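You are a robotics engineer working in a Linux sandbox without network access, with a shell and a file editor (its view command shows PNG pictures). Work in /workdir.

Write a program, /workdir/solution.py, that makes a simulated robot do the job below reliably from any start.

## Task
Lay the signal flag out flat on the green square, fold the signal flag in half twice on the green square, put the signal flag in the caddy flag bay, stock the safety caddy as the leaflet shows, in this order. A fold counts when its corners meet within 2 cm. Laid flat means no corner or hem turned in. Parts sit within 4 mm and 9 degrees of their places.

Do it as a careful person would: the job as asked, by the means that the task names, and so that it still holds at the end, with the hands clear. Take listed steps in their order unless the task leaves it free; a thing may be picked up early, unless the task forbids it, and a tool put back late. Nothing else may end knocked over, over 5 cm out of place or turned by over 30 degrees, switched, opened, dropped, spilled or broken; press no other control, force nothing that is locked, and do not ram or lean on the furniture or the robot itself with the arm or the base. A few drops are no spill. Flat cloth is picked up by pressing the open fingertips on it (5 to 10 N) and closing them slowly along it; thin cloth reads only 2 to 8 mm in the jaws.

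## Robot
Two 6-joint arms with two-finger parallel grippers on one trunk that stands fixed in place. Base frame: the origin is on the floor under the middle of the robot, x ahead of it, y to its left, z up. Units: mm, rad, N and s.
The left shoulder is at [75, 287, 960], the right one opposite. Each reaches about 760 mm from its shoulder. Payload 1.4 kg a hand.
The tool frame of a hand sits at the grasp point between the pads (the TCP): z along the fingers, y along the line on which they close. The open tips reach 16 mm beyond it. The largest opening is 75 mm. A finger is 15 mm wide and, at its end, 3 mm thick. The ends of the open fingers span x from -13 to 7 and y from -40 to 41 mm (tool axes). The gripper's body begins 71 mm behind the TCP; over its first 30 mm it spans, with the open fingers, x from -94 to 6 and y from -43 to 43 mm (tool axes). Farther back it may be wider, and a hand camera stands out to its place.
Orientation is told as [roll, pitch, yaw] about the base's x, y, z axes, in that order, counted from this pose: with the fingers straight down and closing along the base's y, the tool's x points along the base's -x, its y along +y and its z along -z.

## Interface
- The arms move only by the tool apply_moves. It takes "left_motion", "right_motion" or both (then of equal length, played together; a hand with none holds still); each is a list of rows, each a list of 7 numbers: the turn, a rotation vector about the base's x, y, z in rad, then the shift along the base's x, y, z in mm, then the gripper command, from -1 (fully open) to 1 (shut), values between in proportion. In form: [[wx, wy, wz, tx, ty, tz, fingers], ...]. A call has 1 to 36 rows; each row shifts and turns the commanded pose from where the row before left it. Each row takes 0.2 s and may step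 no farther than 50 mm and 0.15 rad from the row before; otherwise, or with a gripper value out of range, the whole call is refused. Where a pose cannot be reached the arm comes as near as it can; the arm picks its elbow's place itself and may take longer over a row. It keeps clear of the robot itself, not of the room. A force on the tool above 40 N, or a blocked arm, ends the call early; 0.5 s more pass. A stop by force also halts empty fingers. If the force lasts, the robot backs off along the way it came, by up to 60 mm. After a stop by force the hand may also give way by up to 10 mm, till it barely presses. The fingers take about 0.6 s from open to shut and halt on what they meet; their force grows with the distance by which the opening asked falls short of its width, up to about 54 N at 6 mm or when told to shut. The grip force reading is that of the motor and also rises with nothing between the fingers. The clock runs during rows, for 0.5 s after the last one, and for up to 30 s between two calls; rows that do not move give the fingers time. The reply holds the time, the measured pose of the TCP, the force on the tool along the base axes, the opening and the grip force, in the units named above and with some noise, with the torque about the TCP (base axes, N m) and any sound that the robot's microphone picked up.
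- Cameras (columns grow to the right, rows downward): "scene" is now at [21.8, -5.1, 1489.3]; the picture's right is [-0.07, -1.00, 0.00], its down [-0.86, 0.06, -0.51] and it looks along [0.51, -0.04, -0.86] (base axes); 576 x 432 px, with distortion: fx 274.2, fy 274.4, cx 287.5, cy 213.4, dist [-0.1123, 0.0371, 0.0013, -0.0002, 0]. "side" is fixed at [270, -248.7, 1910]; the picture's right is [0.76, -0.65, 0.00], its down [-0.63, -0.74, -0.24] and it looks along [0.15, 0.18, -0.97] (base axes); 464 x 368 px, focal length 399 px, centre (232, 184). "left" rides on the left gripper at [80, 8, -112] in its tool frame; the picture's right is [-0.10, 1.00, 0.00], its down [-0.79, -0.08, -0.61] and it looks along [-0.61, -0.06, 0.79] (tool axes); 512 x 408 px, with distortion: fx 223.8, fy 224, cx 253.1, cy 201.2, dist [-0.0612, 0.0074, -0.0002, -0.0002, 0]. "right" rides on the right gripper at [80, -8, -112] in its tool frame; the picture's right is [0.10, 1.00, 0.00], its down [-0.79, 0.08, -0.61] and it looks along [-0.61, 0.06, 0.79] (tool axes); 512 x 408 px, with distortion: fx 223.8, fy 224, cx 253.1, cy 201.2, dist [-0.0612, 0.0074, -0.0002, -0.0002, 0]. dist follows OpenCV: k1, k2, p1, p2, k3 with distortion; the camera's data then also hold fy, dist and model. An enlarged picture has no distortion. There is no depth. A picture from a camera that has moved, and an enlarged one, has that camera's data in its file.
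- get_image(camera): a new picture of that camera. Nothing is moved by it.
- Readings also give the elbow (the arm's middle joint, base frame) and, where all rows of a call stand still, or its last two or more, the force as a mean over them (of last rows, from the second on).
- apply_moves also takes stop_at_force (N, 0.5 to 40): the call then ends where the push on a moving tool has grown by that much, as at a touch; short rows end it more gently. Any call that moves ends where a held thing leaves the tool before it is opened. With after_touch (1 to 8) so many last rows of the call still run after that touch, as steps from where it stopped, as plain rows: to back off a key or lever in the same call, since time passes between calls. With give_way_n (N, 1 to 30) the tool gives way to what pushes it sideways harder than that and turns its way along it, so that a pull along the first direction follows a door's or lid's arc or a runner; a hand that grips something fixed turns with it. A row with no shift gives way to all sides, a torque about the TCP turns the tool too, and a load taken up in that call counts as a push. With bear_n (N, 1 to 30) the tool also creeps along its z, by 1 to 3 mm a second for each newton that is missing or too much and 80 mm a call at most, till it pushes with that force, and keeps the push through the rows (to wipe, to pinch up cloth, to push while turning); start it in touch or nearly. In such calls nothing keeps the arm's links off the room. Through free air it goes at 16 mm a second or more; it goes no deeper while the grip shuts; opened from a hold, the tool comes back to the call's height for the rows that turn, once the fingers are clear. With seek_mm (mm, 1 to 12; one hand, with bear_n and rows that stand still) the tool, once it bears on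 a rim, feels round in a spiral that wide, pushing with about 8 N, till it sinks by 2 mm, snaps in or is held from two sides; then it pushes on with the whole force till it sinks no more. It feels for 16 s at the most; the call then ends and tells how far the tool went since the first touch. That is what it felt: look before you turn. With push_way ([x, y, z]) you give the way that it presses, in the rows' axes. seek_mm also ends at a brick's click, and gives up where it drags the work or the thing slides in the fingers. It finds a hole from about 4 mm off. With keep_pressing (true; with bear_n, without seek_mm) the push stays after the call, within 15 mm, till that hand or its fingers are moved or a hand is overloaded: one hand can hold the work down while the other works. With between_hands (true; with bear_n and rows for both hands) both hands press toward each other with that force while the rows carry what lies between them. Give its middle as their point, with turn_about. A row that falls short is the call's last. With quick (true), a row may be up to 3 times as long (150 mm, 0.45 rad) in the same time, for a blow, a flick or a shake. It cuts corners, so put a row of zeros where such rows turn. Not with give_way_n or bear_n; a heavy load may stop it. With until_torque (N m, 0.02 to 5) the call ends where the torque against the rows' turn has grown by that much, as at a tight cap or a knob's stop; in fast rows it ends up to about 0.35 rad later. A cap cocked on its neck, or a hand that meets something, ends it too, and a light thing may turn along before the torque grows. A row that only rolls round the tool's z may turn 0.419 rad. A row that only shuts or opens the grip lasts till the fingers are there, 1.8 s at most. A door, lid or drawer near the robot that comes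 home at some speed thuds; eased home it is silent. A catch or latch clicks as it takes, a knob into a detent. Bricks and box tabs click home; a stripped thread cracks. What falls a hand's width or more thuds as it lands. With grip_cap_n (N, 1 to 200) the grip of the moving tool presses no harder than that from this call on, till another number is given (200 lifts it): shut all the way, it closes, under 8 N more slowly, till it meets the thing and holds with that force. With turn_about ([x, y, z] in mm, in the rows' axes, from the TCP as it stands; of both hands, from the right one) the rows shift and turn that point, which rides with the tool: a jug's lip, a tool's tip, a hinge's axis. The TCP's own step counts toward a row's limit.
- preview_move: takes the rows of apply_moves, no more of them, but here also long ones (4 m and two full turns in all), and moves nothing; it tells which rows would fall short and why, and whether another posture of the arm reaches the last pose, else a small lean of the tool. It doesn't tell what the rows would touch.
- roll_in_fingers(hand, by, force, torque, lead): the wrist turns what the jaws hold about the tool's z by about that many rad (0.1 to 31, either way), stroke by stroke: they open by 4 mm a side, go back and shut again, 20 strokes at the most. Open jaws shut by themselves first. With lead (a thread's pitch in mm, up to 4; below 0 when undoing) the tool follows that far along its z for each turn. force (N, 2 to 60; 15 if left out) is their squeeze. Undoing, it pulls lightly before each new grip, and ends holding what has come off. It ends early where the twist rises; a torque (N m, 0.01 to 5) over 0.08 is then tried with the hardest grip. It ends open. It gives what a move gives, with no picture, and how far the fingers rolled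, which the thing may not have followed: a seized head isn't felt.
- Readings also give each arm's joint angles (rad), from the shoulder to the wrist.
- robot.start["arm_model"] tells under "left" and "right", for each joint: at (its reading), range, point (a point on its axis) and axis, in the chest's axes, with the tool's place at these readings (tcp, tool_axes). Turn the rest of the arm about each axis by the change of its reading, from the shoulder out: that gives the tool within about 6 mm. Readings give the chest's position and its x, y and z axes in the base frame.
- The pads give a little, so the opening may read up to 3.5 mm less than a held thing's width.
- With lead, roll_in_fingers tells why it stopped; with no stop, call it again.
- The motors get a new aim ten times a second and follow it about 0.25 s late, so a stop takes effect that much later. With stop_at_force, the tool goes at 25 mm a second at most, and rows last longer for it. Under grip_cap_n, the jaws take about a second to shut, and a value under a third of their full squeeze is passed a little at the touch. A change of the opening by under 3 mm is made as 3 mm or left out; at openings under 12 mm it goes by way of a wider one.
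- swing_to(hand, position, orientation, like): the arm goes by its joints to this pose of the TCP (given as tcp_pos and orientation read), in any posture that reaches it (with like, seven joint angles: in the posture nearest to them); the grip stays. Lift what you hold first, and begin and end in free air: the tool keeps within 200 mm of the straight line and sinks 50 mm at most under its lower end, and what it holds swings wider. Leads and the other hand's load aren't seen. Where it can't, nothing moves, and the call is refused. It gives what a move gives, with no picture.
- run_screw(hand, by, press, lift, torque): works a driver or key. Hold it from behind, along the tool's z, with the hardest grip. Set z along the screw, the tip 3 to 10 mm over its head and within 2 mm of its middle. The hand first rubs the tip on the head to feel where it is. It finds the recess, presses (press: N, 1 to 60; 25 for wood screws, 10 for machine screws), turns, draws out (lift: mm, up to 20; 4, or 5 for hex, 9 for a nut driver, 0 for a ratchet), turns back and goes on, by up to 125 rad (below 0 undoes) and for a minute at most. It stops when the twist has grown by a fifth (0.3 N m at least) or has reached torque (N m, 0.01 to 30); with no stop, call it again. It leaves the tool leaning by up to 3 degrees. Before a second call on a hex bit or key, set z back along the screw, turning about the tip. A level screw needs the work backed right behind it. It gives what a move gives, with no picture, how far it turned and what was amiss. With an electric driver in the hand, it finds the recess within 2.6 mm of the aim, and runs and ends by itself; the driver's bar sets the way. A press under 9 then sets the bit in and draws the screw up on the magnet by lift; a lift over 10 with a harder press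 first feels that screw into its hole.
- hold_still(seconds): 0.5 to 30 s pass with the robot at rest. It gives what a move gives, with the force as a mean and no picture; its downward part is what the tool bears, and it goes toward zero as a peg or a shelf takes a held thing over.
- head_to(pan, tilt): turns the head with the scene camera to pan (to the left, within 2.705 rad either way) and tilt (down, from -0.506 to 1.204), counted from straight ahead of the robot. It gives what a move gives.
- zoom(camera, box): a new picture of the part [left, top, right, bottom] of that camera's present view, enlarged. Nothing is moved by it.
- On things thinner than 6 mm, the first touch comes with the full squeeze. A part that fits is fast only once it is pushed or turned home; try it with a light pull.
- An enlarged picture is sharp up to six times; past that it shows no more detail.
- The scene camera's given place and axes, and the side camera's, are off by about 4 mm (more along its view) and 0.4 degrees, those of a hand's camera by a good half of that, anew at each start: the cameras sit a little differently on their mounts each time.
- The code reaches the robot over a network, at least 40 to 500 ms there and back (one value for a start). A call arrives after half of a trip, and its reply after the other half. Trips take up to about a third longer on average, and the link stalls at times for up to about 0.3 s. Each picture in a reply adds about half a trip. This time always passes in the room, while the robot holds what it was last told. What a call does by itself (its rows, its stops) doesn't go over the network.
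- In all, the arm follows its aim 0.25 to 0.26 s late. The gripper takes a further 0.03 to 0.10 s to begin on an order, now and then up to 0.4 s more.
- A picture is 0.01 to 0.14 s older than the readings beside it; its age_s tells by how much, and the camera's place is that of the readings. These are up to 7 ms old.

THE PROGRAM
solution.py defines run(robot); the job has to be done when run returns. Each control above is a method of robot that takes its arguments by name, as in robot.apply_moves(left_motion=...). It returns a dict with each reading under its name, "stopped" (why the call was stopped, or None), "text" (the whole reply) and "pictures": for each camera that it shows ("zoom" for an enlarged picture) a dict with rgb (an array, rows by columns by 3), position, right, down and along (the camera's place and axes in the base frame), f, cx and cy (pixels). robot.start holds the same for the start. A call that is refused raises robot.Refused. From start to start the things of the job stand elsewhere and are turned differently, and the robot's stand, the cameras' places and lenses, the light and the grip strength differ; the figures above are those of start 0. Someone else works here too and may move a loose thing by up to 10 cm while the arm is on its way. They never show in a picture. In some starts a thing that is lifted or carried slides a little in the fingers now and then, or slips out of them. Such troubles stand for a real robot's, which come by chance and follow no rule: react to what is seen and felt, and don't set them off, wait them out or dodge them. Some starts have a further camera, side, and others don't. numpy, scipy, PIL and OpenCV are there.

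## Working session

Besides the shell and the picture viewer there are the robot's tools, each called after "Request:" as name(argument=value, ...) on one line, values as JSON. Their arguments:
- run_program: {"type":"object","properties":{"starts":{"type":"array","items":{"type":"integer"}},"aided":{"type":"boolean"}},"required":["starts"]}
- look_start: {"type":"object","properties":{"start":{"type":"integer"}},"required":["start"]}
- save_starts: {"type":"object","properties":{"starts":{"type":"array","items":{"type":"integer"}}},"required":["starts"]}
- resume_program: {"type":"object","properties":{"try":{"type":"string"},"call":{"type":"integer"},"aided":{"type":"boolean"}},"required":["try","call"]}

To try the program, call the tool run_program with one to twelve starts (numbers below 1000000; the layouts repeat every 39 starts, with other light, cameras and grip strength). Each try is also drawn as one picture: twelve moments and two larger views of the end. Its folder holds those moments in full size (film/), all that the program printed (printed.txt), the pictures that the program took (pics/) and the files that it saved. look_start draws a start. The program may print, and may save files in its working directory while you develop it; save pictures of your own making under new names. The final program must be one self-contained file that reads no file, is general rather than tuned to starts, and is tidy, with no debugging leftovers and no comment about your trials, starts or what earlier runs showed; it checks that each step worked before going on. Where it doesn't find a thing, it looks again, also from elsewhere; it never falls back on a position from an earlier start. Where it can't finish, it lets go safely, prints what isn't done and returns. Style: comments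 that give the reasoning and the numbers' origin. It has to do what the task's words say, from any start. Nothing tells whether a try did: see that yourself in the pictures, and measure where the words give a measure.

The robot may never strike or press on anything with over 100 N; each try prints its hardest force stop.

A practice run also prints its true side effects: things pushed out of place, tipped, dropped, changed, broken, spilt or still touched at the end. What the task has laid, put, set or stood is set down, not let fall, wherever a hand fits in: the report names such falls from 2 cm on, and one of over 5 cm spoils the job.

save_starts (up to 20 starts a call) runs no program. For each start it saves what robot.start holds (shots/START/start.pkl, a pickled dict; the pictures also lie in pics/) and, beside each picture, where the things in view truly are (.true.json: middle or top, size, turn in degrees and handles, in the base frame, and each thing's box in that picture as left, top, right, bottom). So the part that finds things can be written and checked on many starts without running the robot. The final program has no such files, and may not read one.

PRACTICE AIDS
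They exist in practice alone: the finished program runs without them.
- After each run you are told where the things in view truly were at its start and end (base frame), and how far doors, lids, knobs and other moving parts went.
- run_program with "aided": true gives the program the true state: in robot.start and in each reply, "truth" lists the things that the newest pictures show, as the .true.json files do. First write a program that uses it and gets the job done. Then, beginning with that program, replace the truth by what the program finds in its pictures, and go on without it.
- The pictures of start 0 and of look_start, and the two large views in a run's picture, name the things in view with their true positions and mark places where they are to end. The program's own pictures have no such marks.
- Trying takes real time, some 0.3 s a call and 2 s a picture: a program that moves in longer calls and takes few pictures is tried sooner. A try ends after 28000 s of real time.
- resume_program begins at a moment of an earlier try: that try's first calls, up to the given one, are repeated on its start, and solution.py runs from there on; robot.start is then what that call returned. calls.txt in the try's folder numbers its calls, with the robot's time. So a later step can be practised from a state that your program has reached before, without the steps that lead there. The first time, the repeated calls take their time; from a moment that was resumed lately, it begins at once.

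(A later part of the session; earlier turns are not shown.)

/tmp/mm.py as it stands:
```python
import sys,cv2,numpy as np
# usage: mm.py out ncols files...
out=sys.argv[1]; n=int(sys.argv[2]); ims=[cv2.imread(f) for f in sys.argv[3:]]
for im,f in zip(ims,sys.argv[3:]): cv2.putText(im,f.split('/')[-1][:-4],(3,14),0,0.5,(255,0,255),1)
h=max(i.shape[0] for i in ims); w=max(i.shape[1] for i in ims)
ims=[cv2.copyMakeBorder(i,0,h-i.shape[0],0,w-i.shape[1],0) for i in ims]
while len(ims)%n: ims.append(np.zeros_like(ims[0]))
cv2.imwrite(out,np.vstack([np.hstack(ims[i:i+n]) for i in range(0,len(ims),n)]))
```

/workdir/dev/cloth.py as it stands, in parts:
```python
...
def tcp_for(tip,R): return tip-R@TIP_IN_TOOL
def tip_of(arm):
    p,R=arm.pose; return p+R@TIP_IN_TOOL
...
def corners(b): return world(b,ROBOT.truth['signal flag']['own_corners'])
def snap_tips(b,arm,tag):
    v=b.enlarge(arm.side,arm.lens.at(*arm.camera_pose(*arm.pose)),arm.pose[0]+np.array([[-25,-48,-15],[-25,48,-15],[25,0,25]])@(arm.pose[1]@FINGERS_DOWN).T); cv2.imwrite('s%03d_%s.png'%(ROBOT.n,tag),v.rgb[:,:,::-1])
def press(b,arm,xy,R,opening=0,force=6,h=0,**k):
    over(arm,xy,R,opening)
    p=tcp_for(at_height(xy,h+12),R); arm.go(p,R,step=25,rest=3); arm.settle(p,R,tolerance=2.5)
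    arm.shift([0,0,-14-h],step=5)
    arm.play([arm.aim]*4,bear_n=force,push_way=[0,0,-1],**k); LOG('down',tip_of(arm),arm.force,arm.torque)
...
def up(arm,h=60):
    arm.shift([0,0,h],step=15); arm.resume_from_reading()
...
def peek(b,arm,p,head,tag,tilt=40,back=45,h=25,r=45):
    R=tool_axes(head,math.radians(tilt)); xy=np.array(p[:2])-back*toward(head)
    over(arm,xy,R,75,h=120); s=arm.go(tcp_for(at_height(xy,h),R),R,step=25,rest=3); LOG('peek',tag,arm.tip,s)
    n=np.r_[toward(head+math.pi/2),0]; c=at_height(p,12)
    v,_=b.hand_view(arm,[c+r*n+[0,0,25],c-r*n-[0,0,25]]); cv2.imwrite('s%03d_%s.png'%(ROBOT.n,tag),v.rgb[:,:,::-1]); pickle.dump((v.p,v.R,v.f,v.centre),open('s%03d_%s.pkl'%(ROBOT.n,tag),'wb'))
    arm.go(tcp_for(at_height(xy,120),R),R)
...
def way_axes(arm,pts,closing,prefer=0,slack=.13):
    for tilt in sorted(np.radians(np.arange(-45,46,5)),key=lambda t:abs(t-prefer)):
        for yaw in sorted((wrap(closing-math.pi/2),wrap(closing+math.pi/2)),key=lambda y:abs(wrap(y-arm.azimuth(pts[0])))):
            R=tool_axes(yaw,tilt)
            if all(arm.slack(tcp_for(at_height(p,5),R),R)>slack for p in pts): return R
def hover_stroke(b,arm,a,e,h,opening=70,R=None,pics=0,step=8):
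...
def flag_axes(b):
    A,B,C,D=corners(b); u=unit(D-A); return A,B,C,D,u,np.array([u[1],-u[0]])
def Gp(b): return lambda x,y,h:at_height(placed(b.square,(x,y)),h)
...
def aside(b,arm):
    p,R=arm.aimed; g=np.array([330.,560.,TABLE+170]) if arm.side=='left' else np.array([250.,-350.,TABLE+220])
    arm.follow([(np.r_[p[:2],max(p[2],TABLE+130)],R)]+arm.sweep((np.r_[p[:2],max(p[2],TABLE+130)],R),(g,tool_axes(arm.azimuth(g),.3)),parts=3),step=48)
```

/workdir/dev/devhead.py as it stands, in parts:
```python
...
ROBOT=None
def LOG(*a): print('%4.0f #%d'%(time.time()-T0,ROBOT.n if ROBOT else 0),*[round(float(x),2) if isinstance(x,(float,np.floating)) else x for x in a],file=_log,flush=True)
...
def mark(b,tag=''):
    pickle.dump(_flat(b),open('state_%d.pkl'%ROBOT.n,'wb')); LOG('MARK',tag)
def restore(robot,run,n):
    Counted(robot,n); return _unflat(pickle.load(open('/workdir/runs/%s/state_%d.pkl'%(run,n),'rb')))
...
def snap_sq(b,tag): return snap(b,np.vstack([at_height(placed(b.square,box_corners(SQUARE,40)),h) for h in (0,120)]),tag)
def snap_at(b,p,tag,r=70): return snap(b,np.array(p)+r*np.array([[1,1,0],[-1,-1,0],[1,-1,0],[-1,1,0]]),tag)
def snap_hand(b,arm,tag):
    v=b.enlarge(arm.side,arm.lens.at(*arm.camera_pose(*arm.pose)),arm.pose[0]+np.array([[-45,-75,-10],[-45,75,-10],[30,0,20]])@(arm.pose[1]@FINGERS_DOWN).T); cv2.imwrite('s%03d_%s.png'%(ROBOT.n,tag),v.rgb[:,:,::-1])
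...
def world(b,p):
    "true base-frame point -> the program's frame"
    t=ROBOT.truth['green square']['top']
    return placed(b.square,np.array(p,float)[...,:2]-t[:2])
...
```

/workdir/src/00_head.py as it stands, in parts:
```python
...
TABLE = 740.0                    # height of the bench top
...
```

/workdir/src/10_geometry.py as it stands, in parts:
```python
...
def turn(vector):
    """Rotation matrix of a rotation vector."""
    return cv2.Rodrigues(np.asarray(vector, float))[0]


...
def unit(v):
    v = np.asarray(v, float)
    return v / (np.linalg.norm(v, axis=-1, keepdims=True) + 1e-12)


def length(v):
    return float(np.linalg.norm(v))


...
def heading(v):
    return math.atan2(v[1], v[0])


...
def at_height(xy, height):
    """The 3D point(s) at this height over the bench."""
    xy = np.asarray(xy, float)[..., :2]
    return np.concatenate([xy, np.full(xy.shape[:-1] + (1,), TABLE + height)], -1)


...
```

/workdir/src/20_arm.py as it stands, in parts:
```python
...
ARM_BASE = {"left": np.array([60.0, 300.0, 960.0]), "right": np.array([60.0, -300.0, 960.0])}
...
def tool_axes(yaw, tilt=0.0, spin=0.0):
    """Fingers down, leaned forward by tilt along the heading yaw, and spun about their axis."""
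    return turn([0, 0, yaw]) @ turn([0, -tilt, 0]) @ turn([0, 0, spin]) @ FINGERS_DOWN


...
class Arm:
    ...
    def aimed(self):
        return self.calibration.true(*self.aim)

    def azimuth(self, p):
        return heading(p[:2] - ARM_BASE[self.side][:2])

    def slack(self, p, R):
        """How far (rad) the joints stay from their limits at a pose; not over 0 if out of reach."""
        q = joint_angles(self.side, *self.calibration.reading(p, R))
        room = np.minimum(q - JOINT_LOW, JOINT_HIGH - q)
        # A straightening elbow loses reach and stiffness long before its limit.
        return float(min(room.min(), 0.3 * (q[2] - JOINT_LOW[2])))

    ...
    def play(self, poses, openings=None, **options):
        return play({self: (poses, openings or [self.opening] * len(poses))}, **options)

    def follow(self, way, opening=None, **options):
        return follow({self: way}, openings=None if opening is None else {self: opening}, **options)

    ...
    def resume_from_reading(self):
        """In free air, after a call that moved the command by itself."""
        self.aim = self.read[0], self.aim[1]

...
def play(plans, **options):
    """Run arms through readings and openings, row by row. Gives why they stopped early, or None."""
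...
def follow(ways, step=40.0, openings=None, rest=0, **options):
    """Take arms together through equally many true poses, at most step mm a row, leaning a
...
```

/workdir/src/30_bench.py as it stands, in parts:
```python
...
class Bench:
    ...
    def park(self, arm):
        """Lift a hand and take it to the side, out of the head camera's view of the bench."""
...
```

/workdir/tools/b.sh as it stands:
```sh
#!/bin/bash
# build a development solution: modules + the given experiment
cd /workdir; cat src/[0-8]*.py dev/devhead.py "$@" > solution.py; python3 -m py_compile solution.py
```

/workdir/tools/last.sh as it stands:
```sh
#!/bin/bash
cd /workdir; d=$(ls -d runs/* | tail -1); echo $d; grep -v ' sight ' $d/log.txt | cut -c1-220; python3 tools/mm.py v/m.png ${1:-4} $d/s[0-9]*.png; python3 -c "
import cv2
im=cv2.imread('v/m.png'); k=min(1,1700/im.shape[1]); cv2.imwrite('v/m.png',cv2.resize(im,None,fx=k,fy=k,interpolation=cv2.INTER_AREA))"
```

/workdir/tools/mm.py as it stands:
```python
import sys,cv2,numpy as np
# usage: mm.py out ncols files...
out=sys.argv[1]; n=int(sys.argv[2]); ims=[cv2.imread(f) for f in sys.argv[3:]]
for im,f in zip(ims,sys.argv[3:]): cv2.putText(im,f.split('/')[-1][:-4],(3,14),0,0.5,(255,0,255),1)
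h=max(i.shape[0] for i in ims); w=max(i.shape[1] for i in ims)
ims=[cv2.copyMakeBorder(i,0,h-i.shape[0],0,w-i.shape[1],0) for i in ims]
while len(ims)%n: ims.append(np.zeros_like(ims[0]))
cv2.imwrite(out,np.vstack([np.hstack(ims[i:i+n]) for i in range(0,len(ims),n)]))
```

Request:
resume_program(try="012_start0", call=73, aided=true)

```text
start 0: the program ran to its end; ended at 209 s after 35 calls; force stops 0; side effects: none; picture: runs/036_start0/film.png
truly, at the start (base frame, mm): signal flag middle [485.0, 176.0, 743.0], its own corners [[326.0, 320.0, 740.0], [334.0, 25.0, 740.0], [550.0, 239.0, 741.0], [629.0, 351.0, 740.0]], 74% lying open; green square top [485.0, 215.0, 740.0], turned -90.0 degrees; caddy flag bay top [437.0, -135.0, 744.0], turned -90.0 degrees; signal horn middle [485.0, -342.0, 804.0], turned 43.0 degrees; flashlight middle [572.0, -547.0, 797.0], turned 57.0 degrees; spare plug tube middle [487.0, -420.0, 790.0], turned -137.0 degrees; shear pin tube middle [365.0, -455.0, 775.0], turned -53.0 degrees; large bung middle [425.0, -474.0, 782.0], turned 18.0 degrees; medium bung middle [553.0, -440.0, 776.0], turned -125.0 degrees; small bung middle [420.0, -359.0, 770.0], turned -109.0 degrees; patch tub middle [360.0, -324.0, 778.0], turned -177.0 degrees; safety caddy middle [500.0, -135.0, 760.0], turned -90.0 degrees
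truly, at the end (base frame, mm): signal flag middle [535.0, 217.0, 747.0], its own corners [[430.0, 360.0, 740.0], [394.0, 90.0, 747.0], [615.0, 36.0, 741.0], [654.0, 372.0, 740.0]], 60% lying open; green square top [485.0, 215.0, 740.0], turned -90.0 degrees; caddy flag bay top [437.0, -135.0, 744.0], turned -90.0 degrees; signal horn middle [485.0, -342.0, 804.0], turned 43.0 degrees; flashlight middle [572.0, -547.0, 797.0], turned 57.0 degrees; spare plug tube middle [487.0, -420.0, 790.0], turned -137.0 degrees; shear pin tube middle [365.0, -455.0, 775.0], turned -53.0 degrees; large bung middle [425.0, -474.0, 782.0], turned 18.0 degrees; medium bung middle [553.0, -440.0, 776.0], turned -125.0 degrees; small bung middle [420.0, -359.0, 770.0], turned -109.0 degrees; patch tub middle [360.0, -324.0, 778.0], turned -177.0 degrees; safety caddy middle [500.0, -135.0, 760.0], turned -90.0 degrees
```

```bash
cd /workdir && tools/last.sh 4
```

```text
runs/036_start0
   1 #74 snap start [[322.0, 364.0, 740.0], [332.0, 74.0, 746.0], [599.0, 37.0, 740.0], [580.0, 413.0, 740.0]] 774.0 0.78
   1 #74 [[-0.5  -0.79  0.35]
 [-0.65  0.61  0.45]
 [-0.57  0.   -0.82]] [[-0.57 -0.79  0.21]
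 [-0.74  0.61  0.27]
 [-0.34  0.   -0.94]]
  15 #79 down [577.2   59.58 742.8 ] [-1.93 -1.43  5.31] [0.05 0.15 0.02]
  27 #81 shut [580.86  65.87 743.18] [-1.86 -1.18  7.09] 1.8
  33 #83 up [577.69  62.41 745.69] [3.97 2.44 0.24] 1.8 None
  68 #90 down [563.84 405.01 737.6 ] [-1.84 -0.41  7.54] [-0.18 -0.15 -0.03]
 103 #92 shut [571.72 404.99 738.72] [-0.84 -0.53  7.39] 1.4
 112 #94 up [565.05 403.92 741.11] [ 1.87 -0.34 -1.12] 1.4 None
 115 #96 snap held [[347.0, 350.0, 740.0], [350.0, 66.0, 747.0], [578.0, 53.0, 743.0], [587.0, 393.0, 740.0]] 768.0 0.65
 115 #96 MARK 
 123 #97 both [540.01 388.73 880.33] [538.7   45.77 876.73] 1.4 1.8 [ 0.  -0.7 -1.5] [ 1.3  0.2 -0.9] None
 125 #98 snap a [[373.0, 335.0, 741.0], [373.0, 69.0, 747.0], [541.0, 36.0, 872.0], [556.0, 378.0, 868.0]] 889.0 0.46
 138 #99 both [ 379.34  389.2  1084.36] [ 378.49   44.89 1076.64] 1.4 1.8 [ 2.09 -0.63  1.78] [ 0.34  0.39 -1.14] None
 140 #100 snap hang [[336.0, 338.0, 867.0], [348.0, 64.0, 849.0], [383.0, 38.0, 1074.0], [405.0, 380.0, 1074.0]] 1091.0 0.17
 140 #100 MARK 
 152 #101 both [443.19 386.31 894.11] [443.06  40.06 887.64] 1.4 1.8 [-3.7 -0.3 -0.8] [-2.8 -1.   0. ] None
 154 #102 snap half [[326.0, 331.0, 742.0], [330.0, 64.0, 747.0], [447.0, 35.0, 886.0], [466.0, 378.0, 883.0]] 904.0 0.33
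 169 #103 both [606.53 387.8  750.09] [609.33  45.28 746.62] 1.4 1.8 [ 3.77 -0.37 -0.78] [-1.35  0.01  0.32] None
 170 #104 snap laid [[430.0, 359.0, 740.0], [395.0, 88.0, 747.0], [611.0, 38.0, 743.0], [659.0, 378.0, 784.0]] 799.0 0.61
 170 #104 MARK 
 184 #106 STOPPED stopped in row 12 (left hand): the arm was blocked; the commanded pose is now the measured one
 191 #108 snap end [[430.0, 360.0, 740.0], [394.0, 90.0, 747.0], [615.0, 36.0, 741.0], [654.0, 372.0, 740.0]] 769.0 0.6
 191 #108 MARK 
```

View /workdir/v/m.png

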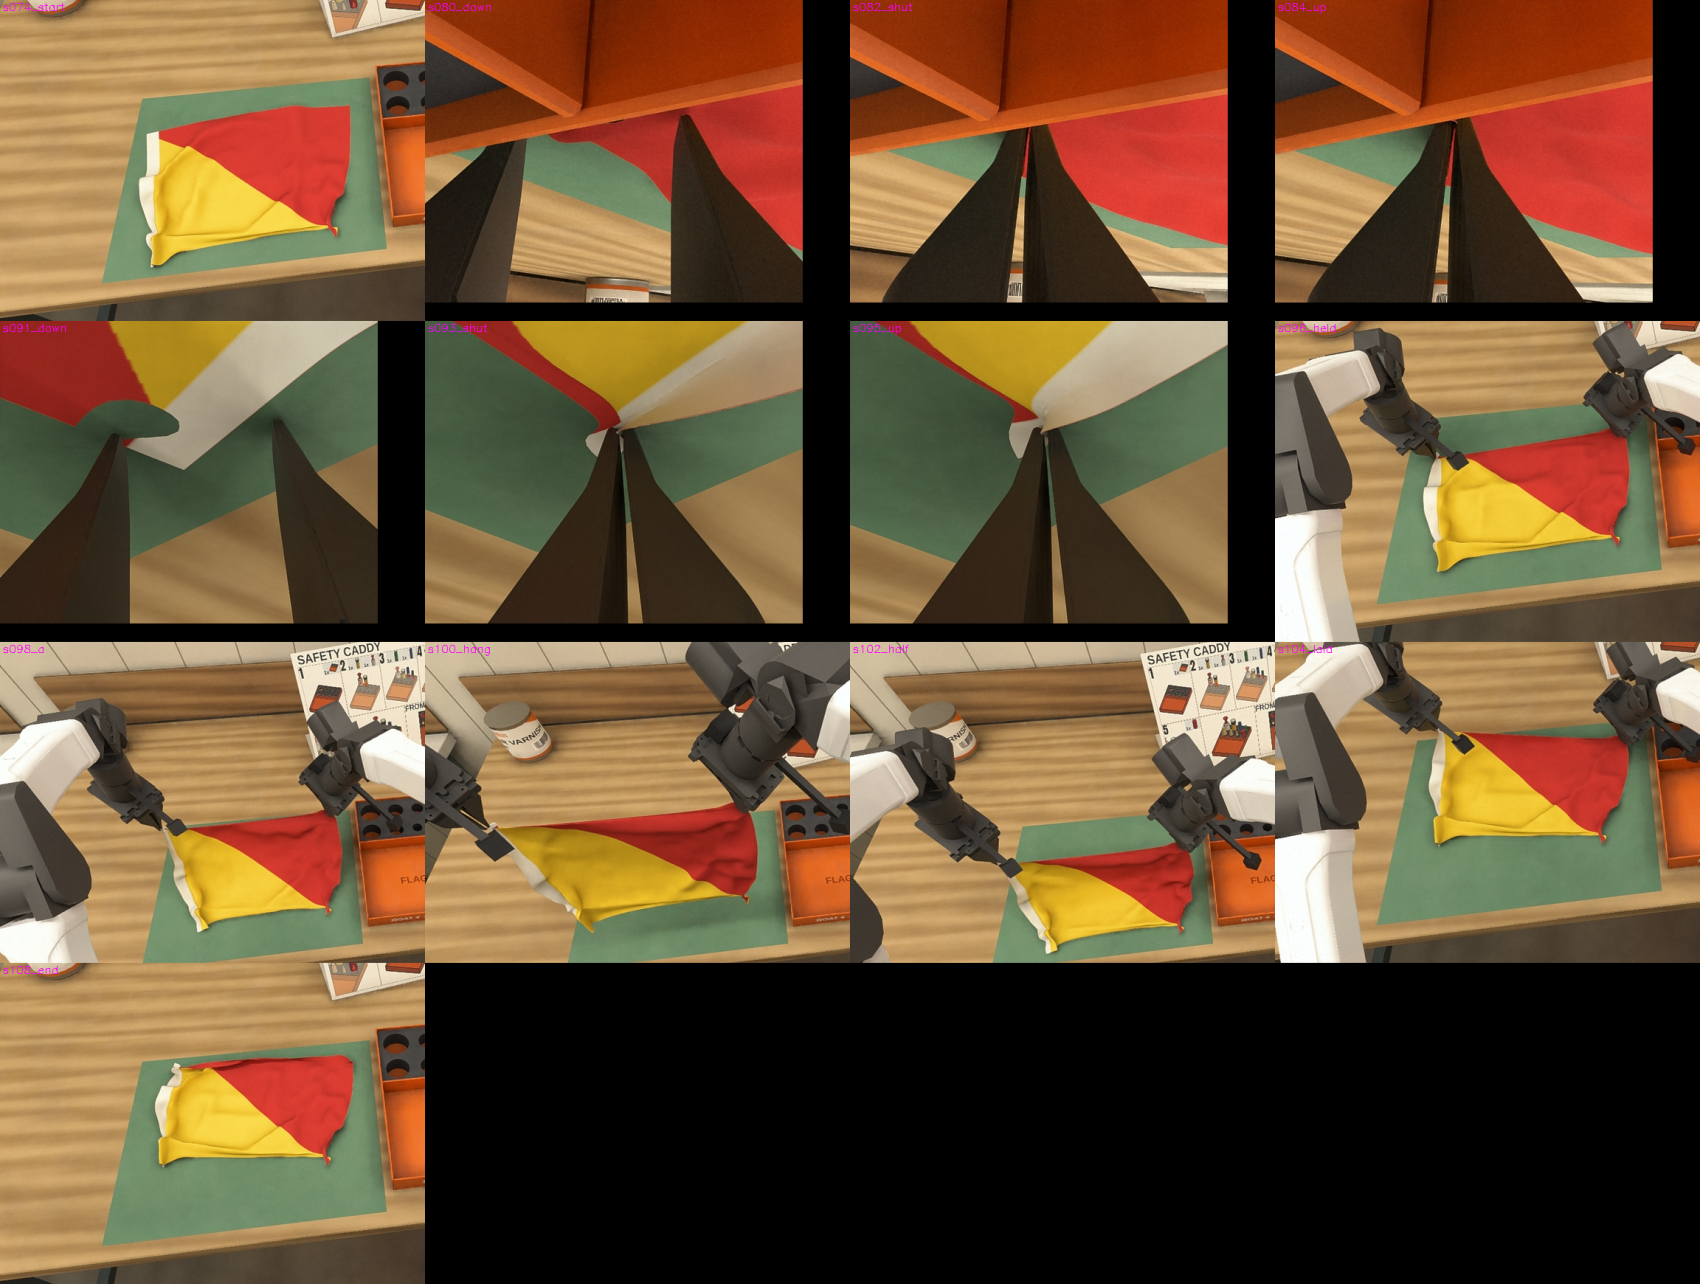

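```bash
cd /workdir && cat >> dev/cloth.py <<'EOF'
def stretch(b,pl,pr,dl,dr,force=5,opening=0,step=8):
    L,R=b.left,b.right; pts={L:np.array(pl,float),R:np.array(pr,float)}; by={L:np.array(dl,float),R:np.array(dr,float)}; ax={}
    for a in (L,R):
        far=max((pts[a],pts[a]+by[a]),key=lambda p:length(p-ARM_BASE[a.side][:2])); ax[a]=tool_axes(a.azimuth(pts[a]))
        for t in np.radians(np.arange(0,46,5)):
            ax[a]=tool_axes(a.azimuth(far),t)
            if a.slack(tcp_for(at_height(far,0),ax[a]),ax[a])>.15: break
    def to(h,**k): return follow({a:[(tcp_for(at_height(pts[a],h),ax[a]),ax[a])] for a in (L,R)},**k)
    follow({a:[(np.r_[a.aimed[0][:2],max(a.aimed[0][2],TABLE+70)],a.aimed[1])] for a in (L,R)},step=40)
    to(70,step=48,openings={L:opening,R:opening}); to(12,step=25,rest=2); to(-3,step=6)
    play({a:([a.aim]*4,[opening]*4) for a in (L,R)},bear_n=force,push_way=[0,0,-1]); LOG('down',L.tip,R.tip,L.force,R.force)
    n=math.ceil(max(length(dl),length(dr))/step)
    s=play({a:([(a.aim[0]+np.r_[by[a],0]*k/n,a.aim[1]) for k in range(1,n+1)],[opening]*n) for a in (L,R)},bear_n=force,push_way=[0,0,-1]); LOG('pulled',L.tip,R.tip,L.force,R.force,s)
    play({a:([(a.aim[0]+[0,0,h],a.aim[1]) for h in (15,30,50,70)],[opening]*4) for a in (L,R)})
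    for a in (L,R): a.resume_from_reading()
EOF
cat > dev/e31.py <<'EOF'
def run(robot):
    b=restore(robot,'012_start0',73); L,R=b.left,b.right; snap_sq(b,'start'); G=Gp(b)
    def S(tag,*a): stretch(b,*a); snap_sq(b,tag); mark(b)
    S('y1',(335,352),(348,100),(0,50),(0,-50))
    S('y2',(400,375),(400,75),(0,45),(0,-45))
    S('y3',(470,395),(470,50),(0,35),(0,-35))
    S('x1',(588,110),(338,110),(30,0),(-45,0))
    S('x2',(585,220),(335,220),(30,0),(-45,0))
    b.park(L); b.park(R); snap_sq(b,'end'); mark(b)
EOF
tools/b.sh dev/cloth.py dev/e31.py
```

```text
(no output)
```

Request:
resume_program(try="012_start0", call=73, aided=true)

```text
start 0: the program ran to its end; ended at 211 s after 44 calls; force stops 0; side effects: none; picture: runs/037_start0/film.png
truly, at the start (base frame, mm): signal flag middle [485.0, 176.0, 743.0], its own corners [[326.0, 320.0, 740.0], [334.0, 25.0, 740.0], [550.0, 239.0, 741.0], [629.0, 351.0, 740.0]], 74% lying open; green square top [485.0, 215.0, 740.0], turned -90.0 degrees; caddy flag bay top [437.0, -135.0, 744.0], turned -90.0 degrees; signal horn middle [485.0, -342.0, 804.0], turned 43.0 degrees; flashlight middle [572.0, -547.0, 797.0], turned 57.0 degrees; spare plug tube middle [487.0, -420.0, 790.0], turned -137.0 degrees; shear pin tube middle [365.0, -455.0, 775.0], turned -53.0 degrees; large bung middle [425.0, -474.0, 782.0], turned 18.0 degrees; medium bung middle [553.0, -440.0, 776.0], turned -125.0 degrees; small bung middle [420.0, -359.0, 770.0], turned -109.0 degrees; patch tub middle [360.0, -324.0, 778.0], turned -177.0 degrees; safety caddy middle [500.0, -135.0, 760.0], turned -90.0 degrees
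truly, at the end (base frame, mm): signal flag middle [414.0, 295.0, 744.0], its own corners [[309.0, 455.0, 741.0], [290.0, 138.0, 749.0], [520.0, 83.0, 740.0], [567.0, 459.0, 740.0]], 77% lying open; green square top [485.0, 215.0, 740.0], turned -90.0 degrees; caddy flag bay top [437.0, -135.0, 744.0], turned -90.0 degrees; signal horn middle [485.0, -342.0, 804.0], turned 43.0 degrees; flashlight middle [572.0, -547.0, 797.0], turned 57.0 degrees; spare plug tube middle [487.0, -420.0, 790.0], turned -137.0 degrees; shear pin tube middle [365.0, -455.0, 775.0], turned -53.0 degrees; large bung middle [425.0, -474.0, 782.0], turned 18.0 degrees; medium bung middle [553.0, -440.0, 776.0], turned -125.0 degrees; small bung middle [420.0, -359.0, 770.0], turned -109.0 degrees; patch tub middle [360.0, -324.0, 778.0], turned -177.0 degrees
```

```bash
cd /workdir && tools/last.sh 4
```

```text
runs/037_start0
   1 #74 snap start [[322.0, 364.0, 740.0], [332.0, 74.0, 746.0], [599.0, 37.0, 740.0], [580.0, 413.0, 740.0]] 774.0 0.78
  15 #79 down [335.2  353.74 735.68] [348.5   95.64 739.13] [-0.29  0.28  4.51] [0.44 0.91 5.76]
  24 #80 pulled [331.79 394.73 736.19] [348.56  63.27 739.11] [-1.7 -2.6  7. ] [0.8 5.  5.3] None
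  29 #82 snap y1 [[320.0, 399.0, 741.0], [335.0, 80.0, 749.0], [568.0, 46.0, 740.0], [574.0, 423.0, 740.0]] 771.0 0.76
  29 #82 MARK 
  39 #87 down [397.01 375.87 735.79] [396.08  71.23 738.61] [0.07 0.22 2.28] [-0.72 -0.77  3.59]
  46 #88 pulled [395.48 416.23 735.75] [400.78  51.72 739.87] [-2.  -2.   6.3] [-0.5  6.7  3. ] None
  54 #90 snap y2 [[321.0, 432.0, 741.0], [324.0, 114.0, 750.0], [557.0, 73.0, 740.0], [575.0, 451.0, 740.0]] 771.0 0.76
  54 #90 MARK 
  66 #95 down [467.55 395.54 735.33] [467.48  45.99 738.81] [-0.47  0.02  1.57] [-1.78 -1.68  4.38]
  73 #96 pulled [466.74 425.47 734.92] [471.2   34.56 740.4 ] [-3.  -2.2  6.2] [1.8 6.6 2.6] None
  80 #98 snap y3 [[320.0, 453.0, 740.0], [334.0, 135.0, 750.0], [569.0, 105.0, 740.0], [576.0, 484.0, 740.0]] 770.0 0.77
  80 #98 MARK 
  84 #100 STOPPED out of reach
  90 #103 down [587.76 112.04 739.53] [336.21 108.57 738.12] [-3.92  1.48  7.51] [-0.81 -1.83  4.96]
  92 #104 pulled [618.48 111.72 747.58] [320.14 112.06 739.21] [-5.   0.4  1. ] [8.2 1.7 8.2] None
  94 #105 STOPPED out of reach
  95 #106 snap x1 [[320.0, 453.0, 740.0], [334.0, 135.0, 750.0], [569.0, 105.0, 740.0], [576.0, 484.0, 740.0]] 770.0 0.77
  95 #106 MARK 
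  96 #107 STOPPED out of reach
 108 #111 down [583.67 221.51 738.45] [335.01 222.64 742.28] [-2.51  0.36  7.  ] [-0.86 -1.76  5.26]
 118 #112 pulled [609.6  222.62 742.67] [299.61 229.32 744.05] [-3.8  0.1  1.1] [3.9 2.8 4.6] None
 121 #113 STOPPED out of reach
 123 #114 snap x2 [[310.0, 455.0, 740.0], [292.0, 138.0, 750.0], [520.0, 84.0, 740.0], [568.0, 459.0, 740.0]] 771.0 0.77
 123 #114 MARK 
 150 #117 snap end [[309.0, 455.0, 741.0], [290.0, 138.0, 749.0], [520.0, 83.0, 740.0], [567.0, 459.0, 740.0]] 771.0 0.77
 150 #117 MARK 
```

View /workdir/v/m.png

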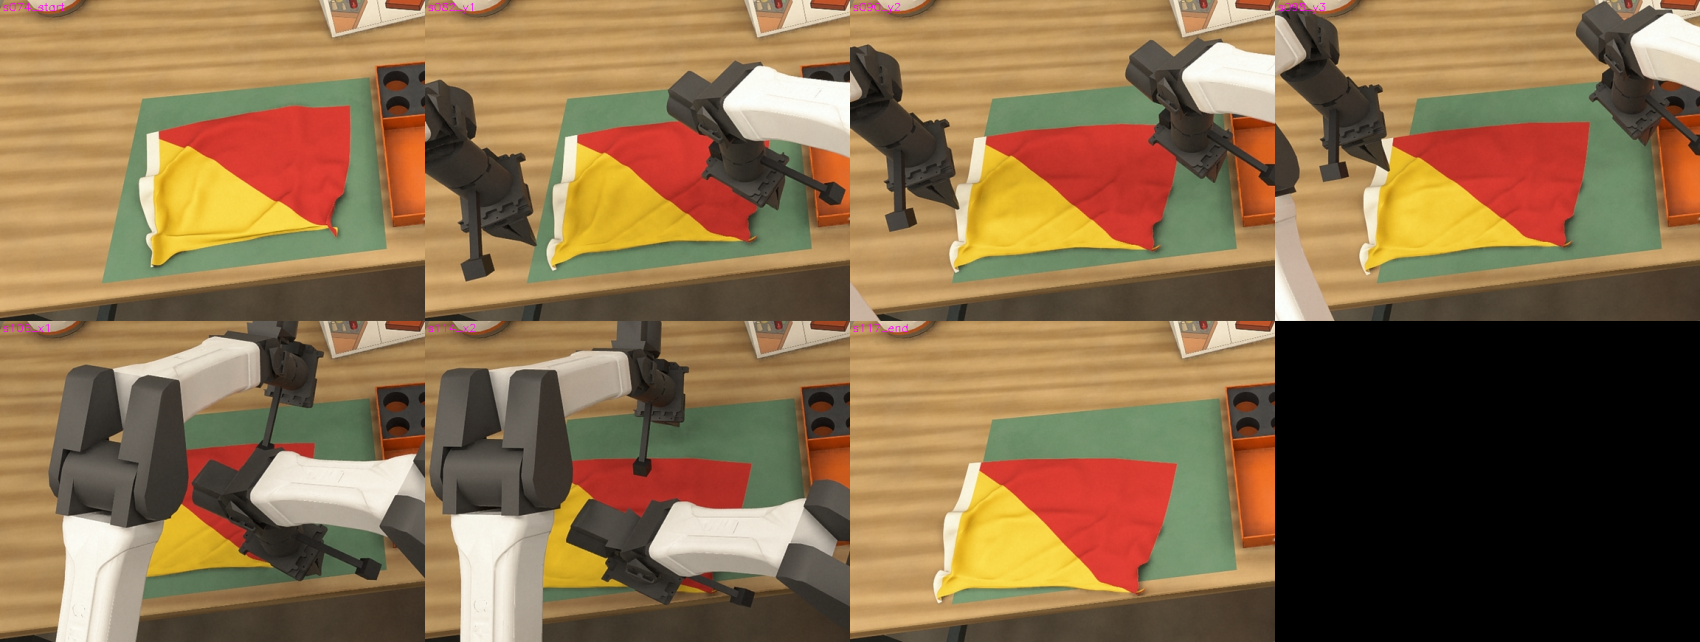

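```bash
cd /workdir && cat >> dev/cloth.py <<'EOF'
def nudge(b,arm,anchor,d,o0=20,o1=45,force=4,roll=2.5,pics=True,rows=6):
    "anchor finger stays (and is lower by roll degrees); the other moves along d"
    xy=anchor+d*(o0/2+1.5); R=way_axes(arm,[xy,xy+d*(o1-o0)/2],heading(d),slack=.16)
    if R is None: LOG('no reach'); return None
    R=turn(math.radians(roll)*np.array([d[1],-d[0],0]))@R
    press(b,arm,xy,R,o0,force)
    p,Rr=arm.pose; y=Rr[:,1]*np.sign(Rr[:2,1]@d); LOG('roll',math.degrees(math.asin(y[2])),'tilt',math.degrees(math.acos(-Rr[2,2])))
    if pics: snap_tips(b,arm,'down')
    os_=list(np.linspace(o0,o1,rows+1)[1:])+[o1]; p0,R0=arm.aim
    arm.play([(p0+np.r_[d,math.radians(roll)]*(o-o0)/2,R0) for o in os_],os_,bear_n=force,push_way=[0,0,-1]); LOG('spread',tip_of(arm),arm.force,arm.gap)
    if pics: snap_tips(b,arm,'spread')
    return R
def flap_axes(b):
    A,B,C,D=corners(b); e1=unit(B-C); return C,e1,np.array([-e1[1],e1[0]])
EOF
cat > dev/e32.py <<'EOF'
def run(robot):
    b=restore(robot,'009_start0',38); L,R=b.left,b.right; snap_sq(b,'start'); G=Gp(b)
    C,e1,e2=flap_axes(b)
    nudge(b,L,C-9*e1+14*e2,e1,o0=20,o1=48); up(L); snap_hand(b,L,'after'); mark(b)
    peek(b,L,C+60*e1,heading(e2),'peek',r=70); aside(b,L); snap_at(b,at_height(C+40*e1,0),'end',r=110); mark(b)
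EOF
tools/b.sh dev/cloth.py dev/e32.py
```

```text
(no output)
```

Request:
resume_program(try="009_start0", call=38, aided=true)

```text
start 0: the program ran to its end; ended at 95 s after 16 calls; force stops 0; side effects: none; picture: runs/038_start0/film.png
truly, at the start (base frame, mm): signal flag middle [485.0, 176.0, 743.0], its own corners [[326.0, 320.0, 740.0], [334.0, 25.0, 740.0], [550.0, 239.0, 741.0], [629.0, 351.0, 740.0]], 74% lying open; green square top [485.0, 215.0, 740.0], turned -90.0 degrees; caddy flag bay top [437.0, -135.0, 744.0], turned -90.0 degrees; signal horn middle [485.0, -342.0, 804.0], turned 43.0 degrees; flashlight middle [572.0, -547.0, 797.0], turned 57.0 degrees; spare plug tube middle [487.0, -420.0, 790.0], turned -137.0 degrees; shear pin tube middle [365.0, -455.0, 775.0], turned -53.0 degrees; large bung middle [425.0, -474.0, 782.0], turned 18.0 degrees; medium bung middle [553.0, -440.0, 776.0], turned -125.0 degrees; small bung middle [420.0, -359.0, 770.0], turned -109.0 degrees; patch tub middle [360.0, -324.0, 778.0], turned -177.0 degrees; safety caddy middle [500.0, -135.0, 760.0], turned -90.0 degrees
truly, at the end (base frame, mm): signal flag middle [490.0, 181.0, 743.0], its own corners [[332.0, 325.0, 740.0], [338.0, 31.0, 740.0], [556.0, 244.0, 741.0], [636.0, 355.0, 740.0]], 74% lying open; green square top [485.0, 215.0, 740.0], turned -90.0 degrees; caddy flag bay top [437.0, -135.0, 744.0], turned -90.0 degrees; signal horn middle [485.0, -342.0, 804.0], turned 43.0 degrees; flashlight middle [572.0, -547.0, 797.0], turned 57.0 degrees; spare plug tube middle [487.0, -420.0, 790.0], turned -137.0 degrees; shear pin tube middle [365.0, -455.0, 775.0], turned -53.0 degrees; large bung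 middle [425.0, -474.0, 782.0], turned 18.0 degrees; medium bung middle [553.0, -440.0, 776.0], turned -125.0 degrees; small bung middle [420.0, -359.0, 770.0], turned -109.0 degrees; patch tub middle [360.0, -324.0, 778.0], turned -177.0 degrees
```

```bash
cd /workdir && tools/last.sh 3
```

```text
runs/038_start0
   1 #39 snap start [[326.0, 320.0, 740.0], [334.0, 25.0, 740.0], [550.0, 239.0, 741.0], [629.0, 351.0, 740.0]] 769.0 0.74
  13 #43 down [550.3  231.13 738.61] [-2.88  0.37  4.07] [ 0.04 -0.05  0.  ]
  13 #43 roll 2.39 tilt 15.07
  26 #45 spread [545.6  223.72 739.36] [4.3 1.3 3.9] 48.2
  35 #48 MARK 
  39 #50 peek peek [465.33 231.45 769.96] None
  44 #54 snap end [[332.0, 325.0, 740.0], [338.0, 31.0, 740.0], [556.0, 244.0, 741.0], [636.0, 355.0, 740.0]] 768.0 0.74
  44 #54 MARK 
```

View /workdir/v/m.png

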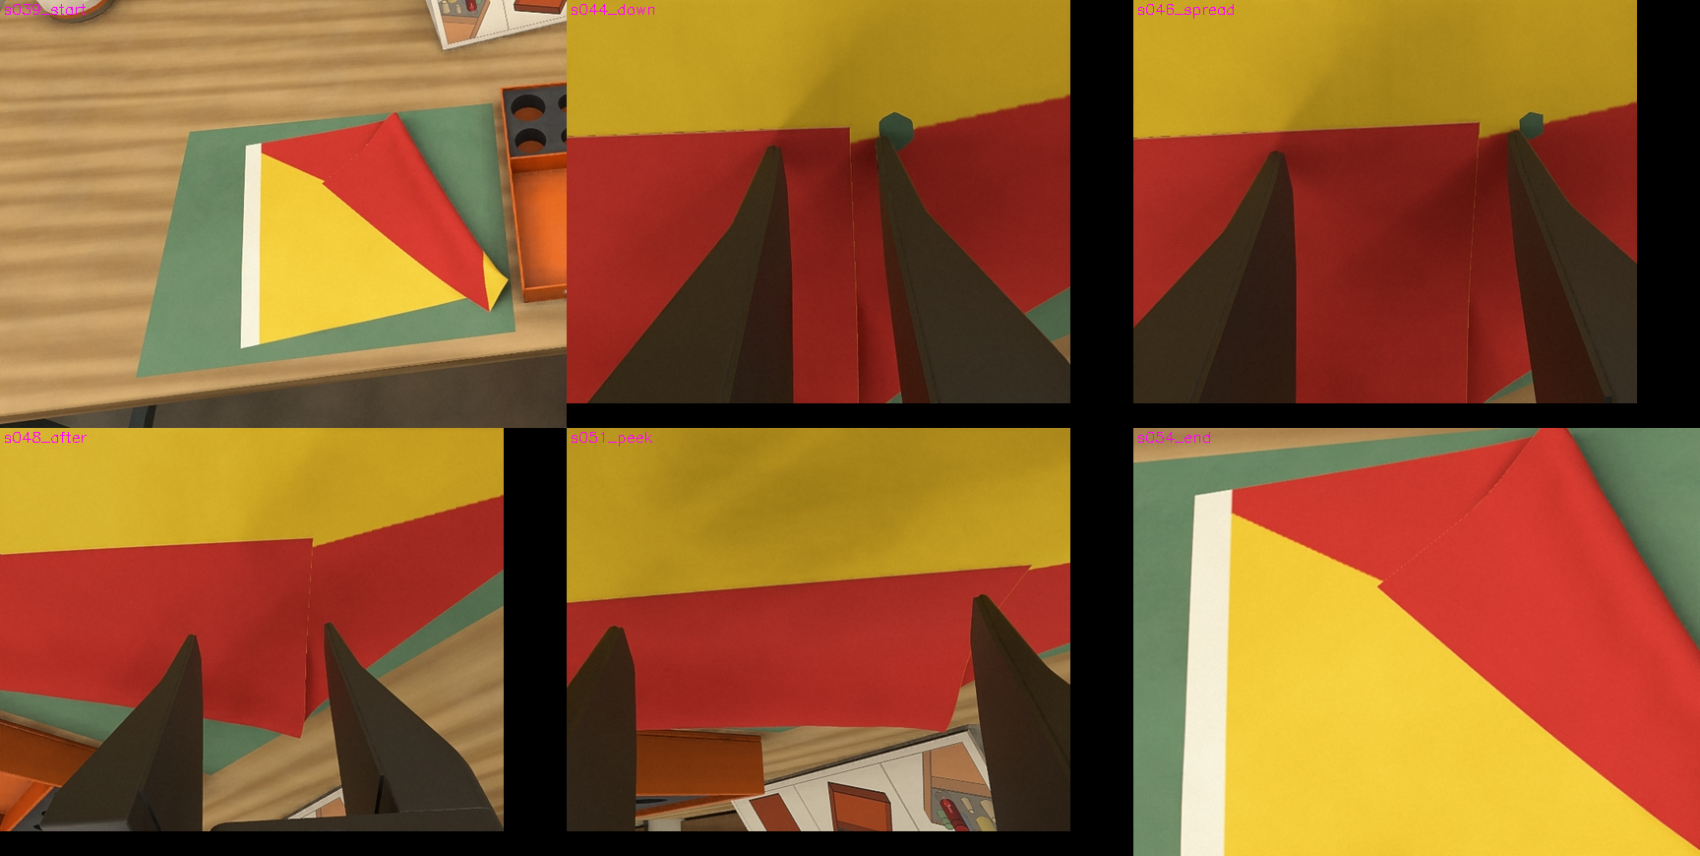

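```bash
cd /workdir && cat > dev/e33.py <<'EOF'
def run(robot):
    b=restore(robot,'009_start0',38); L,R=b.left,b.right; snap_sq(b,'start'); G=Gp(b)
    C,e1,e2=flap_axes(b)
    nudge(b,L,C-22*e1+12*e2,e1,o0=12,o1=48,roll=.7,force=8); up(L); snap_hand(b,L,'after'); mark(b)
    peek(b,L,C+60*e1,heading(e2),'peek',r=70); aside(b,L); snap_at(b,at_height(C+40*e1,0),'end',r=110); mark(b)
EOF
tools/b.sh dev/cloth.py dev/e33.py
```

```text
(no output)
```

Request:
resume_program(try="009_start0", call=38, aided=true)

```text
start 0: the program ran to its end; ended at 98 s after 18 calls; force stops 0; side effects: none; picture: runs/039_start0/film.png
truly, at the start (base frame, mm): signal flag middle [485.0, 176.0, 743.0], its own corners [[326.0, 320.0, 740.0], [334.0, 25.0, 740.0], [550.0, 239.0, 741.0], [629.0, 351.0, 740.0]], 74% lying open; green square top [485.0, 215.0, 740.0], turned -90.0 degrees; caddy flag bay top [437.0, -135.0, 744.0], turned -90.0 degrees; signal horn middle [485.0, -342.0, 804.0], turned 43.0 degrees; flashlight middle [572.0, -547.0, 797.0], turned 57.0 degrees; spare plug tube middle [487.0, -420.0, 790.0], turned -137.0 degrees; shear pin tube middle [365.0, -455.0, 775.0], turned -53.0 degrees; large bung middle [425.0, -474.0, 782.0], turned 18.0 degrees; medium bung middle [553.0, -440.0, 776.0], turned -125.0 degrees; small bung middle [420.0, -359.0, 770.0], turned -109.0 degrees; patch tub middle [360.0, -324.0, 778.0], turned -177.0 degrees; safety caddy middle [500.0, -135.0, 760.0], turned -90.0 degrees
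truly, at the end (base frame, mm): signal flag middle [482.0, 166.0, 744.0], its own corners [[330.0, 318.0, 740.0], [325.0, 24.0, 740.0], [549.0, 226.0, 744.0], [632.0, 327.0, 740.0]], 72% lying open; green square top [485.0, 215.0, 740.0], turned -90.0 degrees; caddy flag bay top [437.0, -135.0, 744.0], turned -90.0 degrees; signal horn middle [485.0, -342.0, 804.0], turned 43.0 degrees; flashlight middle [572.0, -547.0, 797.0], turned 57.0 degrees; spare plug tube middle [487.0, -420.0, 790.0], turned -137.0 degrees; shear pin tube middle [365.0, -455.0, 775.0], turned -53.0 degrees; large bung middle [425.0, -474.0, 782.0], turned 18.0 degrees; medium bung middle [553.0, -440.0, 776.0], turned -125.0 degrees; small bung middle [420.0, -359.0, 770.0], turned -109.0 degrees; patch tub middle [360.0, -324.0, 778.0], turned -177.0 degrees
```

```bash
cd /workdir && tools/last.sh 3
```

```text
runs/039_start0
   1 #39 snap start [[326.0, 320.0, 740.0], [334.0, 25.0, 740.0], [550.0, 239.0, 741.0], [629.0, 351.0, 740.0]] 769.0 0.74
  32 #45 down [561.58 244.35 738.4 ] [-2.52  0.21  8.34] [ 0.05 -0.06  0.02]
  32 #45 roll 0.88 tilt 19.82
  47 #47 spread [562.36 232.7  740.1 ] [3.9 2.3 8.9] 47.5
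  57 #50 MARK 
  60 #52 peek peek [465.26 229.97 770.75] None
  65 #56 snap end [[330.0, 318.0, 740.0], [325.0, 24.0, 740.0], [549.0, 226.0, 744.0], [632.0, 327.0, 740.0]] 764.0 0.72
  65 #56 MARK 
```

View /workdir/v/m.png

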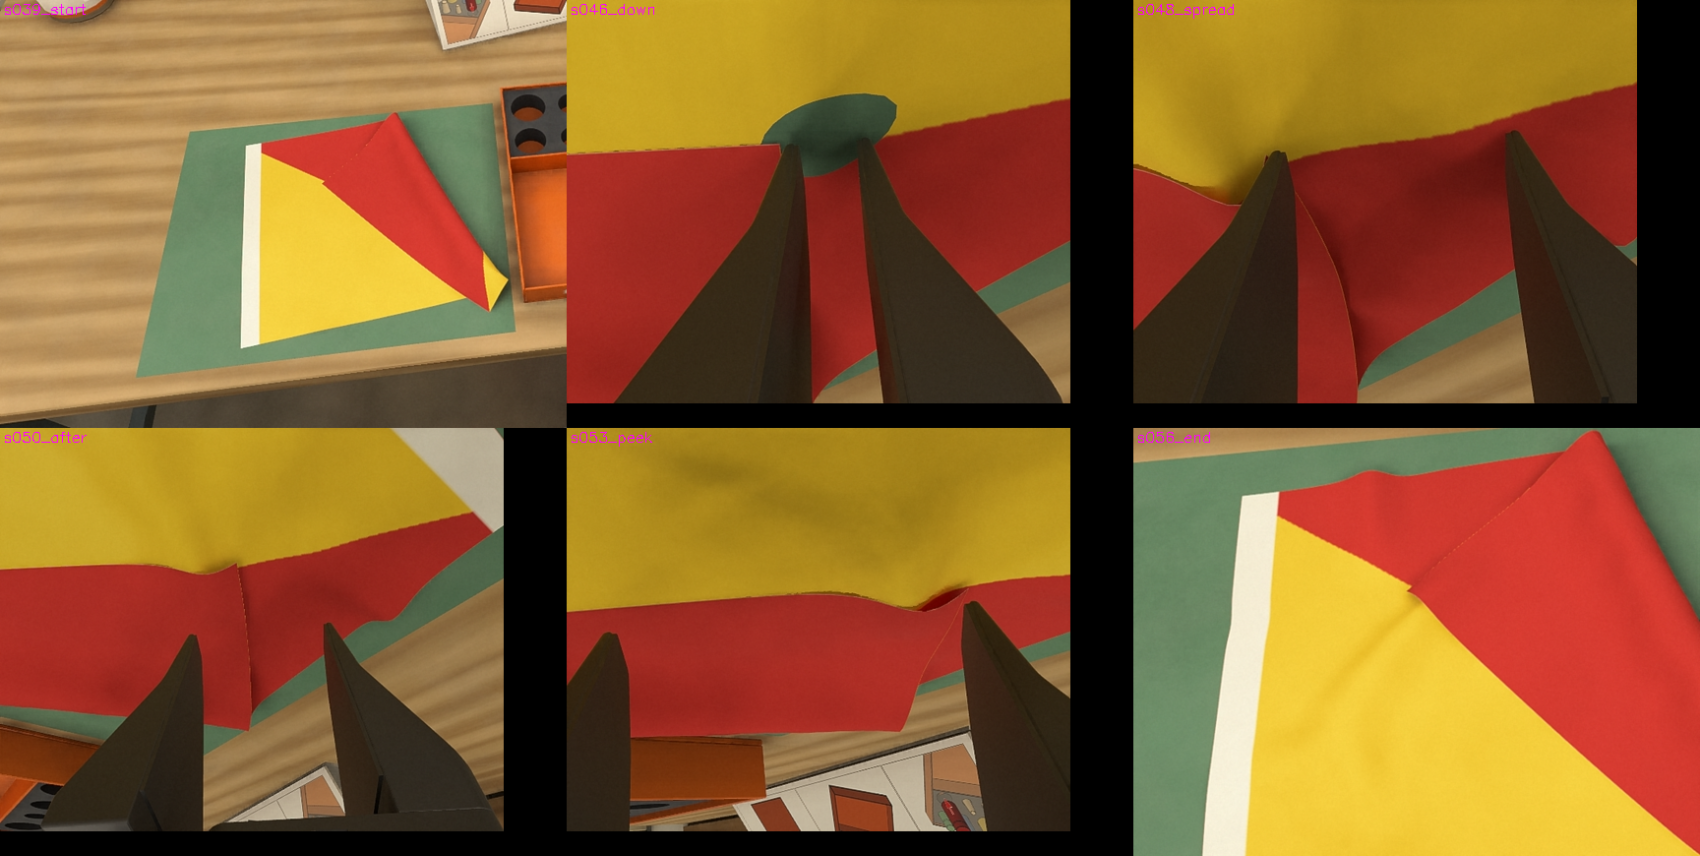

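```bash
cd /workdir && cat > dev/e34.py <<'EOF'
def fold_line(b):
    c=world(b,ROBOT.truth['signal flag']['corners']); A,B,C,D,u,v=flag_axes(b)
    # the fold is the mirror line between C and its unfolded place
    Cu=D+381*v; n=unit(Cu-C); return (C+Cu)/2,n,length(Cu-C)/2
def run(robot):
    b=restore(robot,'009_start0',38); L,R=b.left,b.right; snap_sq(b,'start'); G=Gp(b)
    for k,h in enumerate((19,19,17,17,15)):
        m,n,w=fold_line(b); t=np.array([-n[1],n[0]]); LOG('fold',m,n,w)
        p=m-30*t
        hover_stroke(b,L,p-80*n,p+10*n,h,opening=70,step=8)
        aside(b,L); snap_sq(b,'k%d'%k); mark(b)
EOF
tools/b.sh dev/cloth.py dev/e34.py
```

```text
(no output)
```

Request:
resume_program(try="009_start0", call=38, aided=true)

```text
start 0: the program ran to its end; ended at 155 s after 35 calls; force stops 0; side effects: none; picture: runs/040_start0/film.png
truly, at the start (base frame, mm): signal flag middle [485.0, 176.0, 743.0], its own corners [[326.0, 320.0, 740.0], [334.0, 25.0, 740.0], [550.0, 239.0, 741.0], [629.0, 351.0, 740.0]], 74% lying open; green square top [485.0, 215.0, 740.0], turned -90.0 degrees; caddy flag bay top [437.0, -135.0, 744.0], turned -90.0 degrees; signal horn middle [485.0, -342.0, 804.0], turned 43.0 degrees; flashlight middle [572.0, -547.0, 797.0], turned 57.0 degrees; spare plug tube middle [487.0, -420.0, 790.0], turned -137.0 degrees; shear pin tube middle [365.0, -455.0, 775.0], turned -53.0 degrees; large bung middle [425.0, -474.0, 782.0], turned 18.0 degrees; medium bung middle [553.0, -440.0, 776.0], turned -125.0 degrees; small bung middle [420.0, -359.0, 770.0], turned -109.0 degrees; patch tub middle [360.0, -324.0, 778.0], turned -177.0 degrees; safety caddy middle [500.0, -135.0, 760.0], turned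 -90.0 degrees
truly, at the end (base frame, mm): signal flag middle [491.0, 171.0, 742.0], its own corners [[326.0, 320.0, 740.0], [334.0, 60.0, 740.0], [608.0, 196.0, 741.0], [629.0, 351.0, 740.0]], 78% lying open; green square top [485.0, 215.0, 740.0], turned -90.0 degrees; caddy flag bay top [437.0, -135.0, 744.0], turned -90.0 degrees; signal horn middle [485.0, -342.0, 804.0], turned 43.0 degrees; flashlight middle [572.0, -547.0, 797.0], turned 57.0 degrees; spare plug tube middle [487.0, -420.0, 790.0], turned -137.0 degrees; shear pin tube middle [365.0, -455.0, 775.0], turned -53.0 degrees; large bung middle [425.0, -474.0, 782.0], turned 18.0 degrees; medium bung middle [553.0, -440.0, 776.0], turned -125.0 degrees; small bung middle [420.0, -359.0, 770.0], turned -109.0 degrees; patch tub middle [360.0, -324.0, 778.0], turned -177.0 degrees
```

```bash
cd /workdir && tools/last.sh 3
```

```text
runs/040_start0
   1 #39 snap start [[326.0, 320.0, 740.0], [334.0, 25.0, 740.0], [550.0, 239.0, 741.0], [629.0, 351.0, 740.0]] 769.0 0.74
   1 #39 fold [603.2  108.73] [ 0.41 -0.91] 145.92
   8 #42 from [543.26 169.54 758.86]
  18 #43 at [582.51  84.97 759.84]
  26 #46 snap k0 [[326.0, 320.0, 740.0], [332.0, 38.0, 740.0], [571.0, 227.0, 741.0], [629.0, 351.0, 740.0]] 768.0 0.75
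  26 #46 MARK 
  26 #46 fold [613.75 102.82] [ 0.36 -0.93] 136.38
  31 #48 from [556.94 167.21 759.64]
  38 #49 at [592.48  81.52 760.93]
  44 #52 snap k1 [[326.0, 320.0, 740.0], [331.0, 45.0, 740.0], [578.0, 224.0, 741.0], [629.0, 351.0, 740.0]] 768.0 0.75
  44 #52 MARK 
  44 #52 fold [617.26 101.35] [ 0.34 -0.94] 133.77
  51 #55 from [561.93 167.4  756.56]
  58 #56 at [597.53  79.2  761.79]
  65 #59 snap k2 [[326.0, 320.0, 740.0], [331.0, 48.0, 740.0], [581.0, 222.0, 741.0], [629.0, 351.0, 740.0]] 769.0 0.76
  65 #59 MARK 
  65 #59 fold [618.77 100.36] [ 0.34 -0.94] 132.33
  70 #62 from [563.3  166.03 756.38]
  78 #63 at [598.65  77.9  762.  ]
  85 #66 snap k3 [[326.0, 320.0, 740.0], [331.0, 48.0, 740.0], [583.0, 221.0, 741.0], [629.0, 351.0, 740.0]] 766.0 0.76
  85 #66 MARK 
  85 #66 fold [619.78  99.87] [ 0.33 -0.94] 131.53
  91 #69 from [564.22 166.1  753.83]
 100 #70 at [595.17  78.23 757.65]
 107 #73 snap k4 [[326.0, 320.0, 740.0], [334.0, 60.0, 740.0], [608.0, 196.0, 741.0], [629.0, 351.0, 740.0]] 761.0 0.78
 107 #73 MARK 
```

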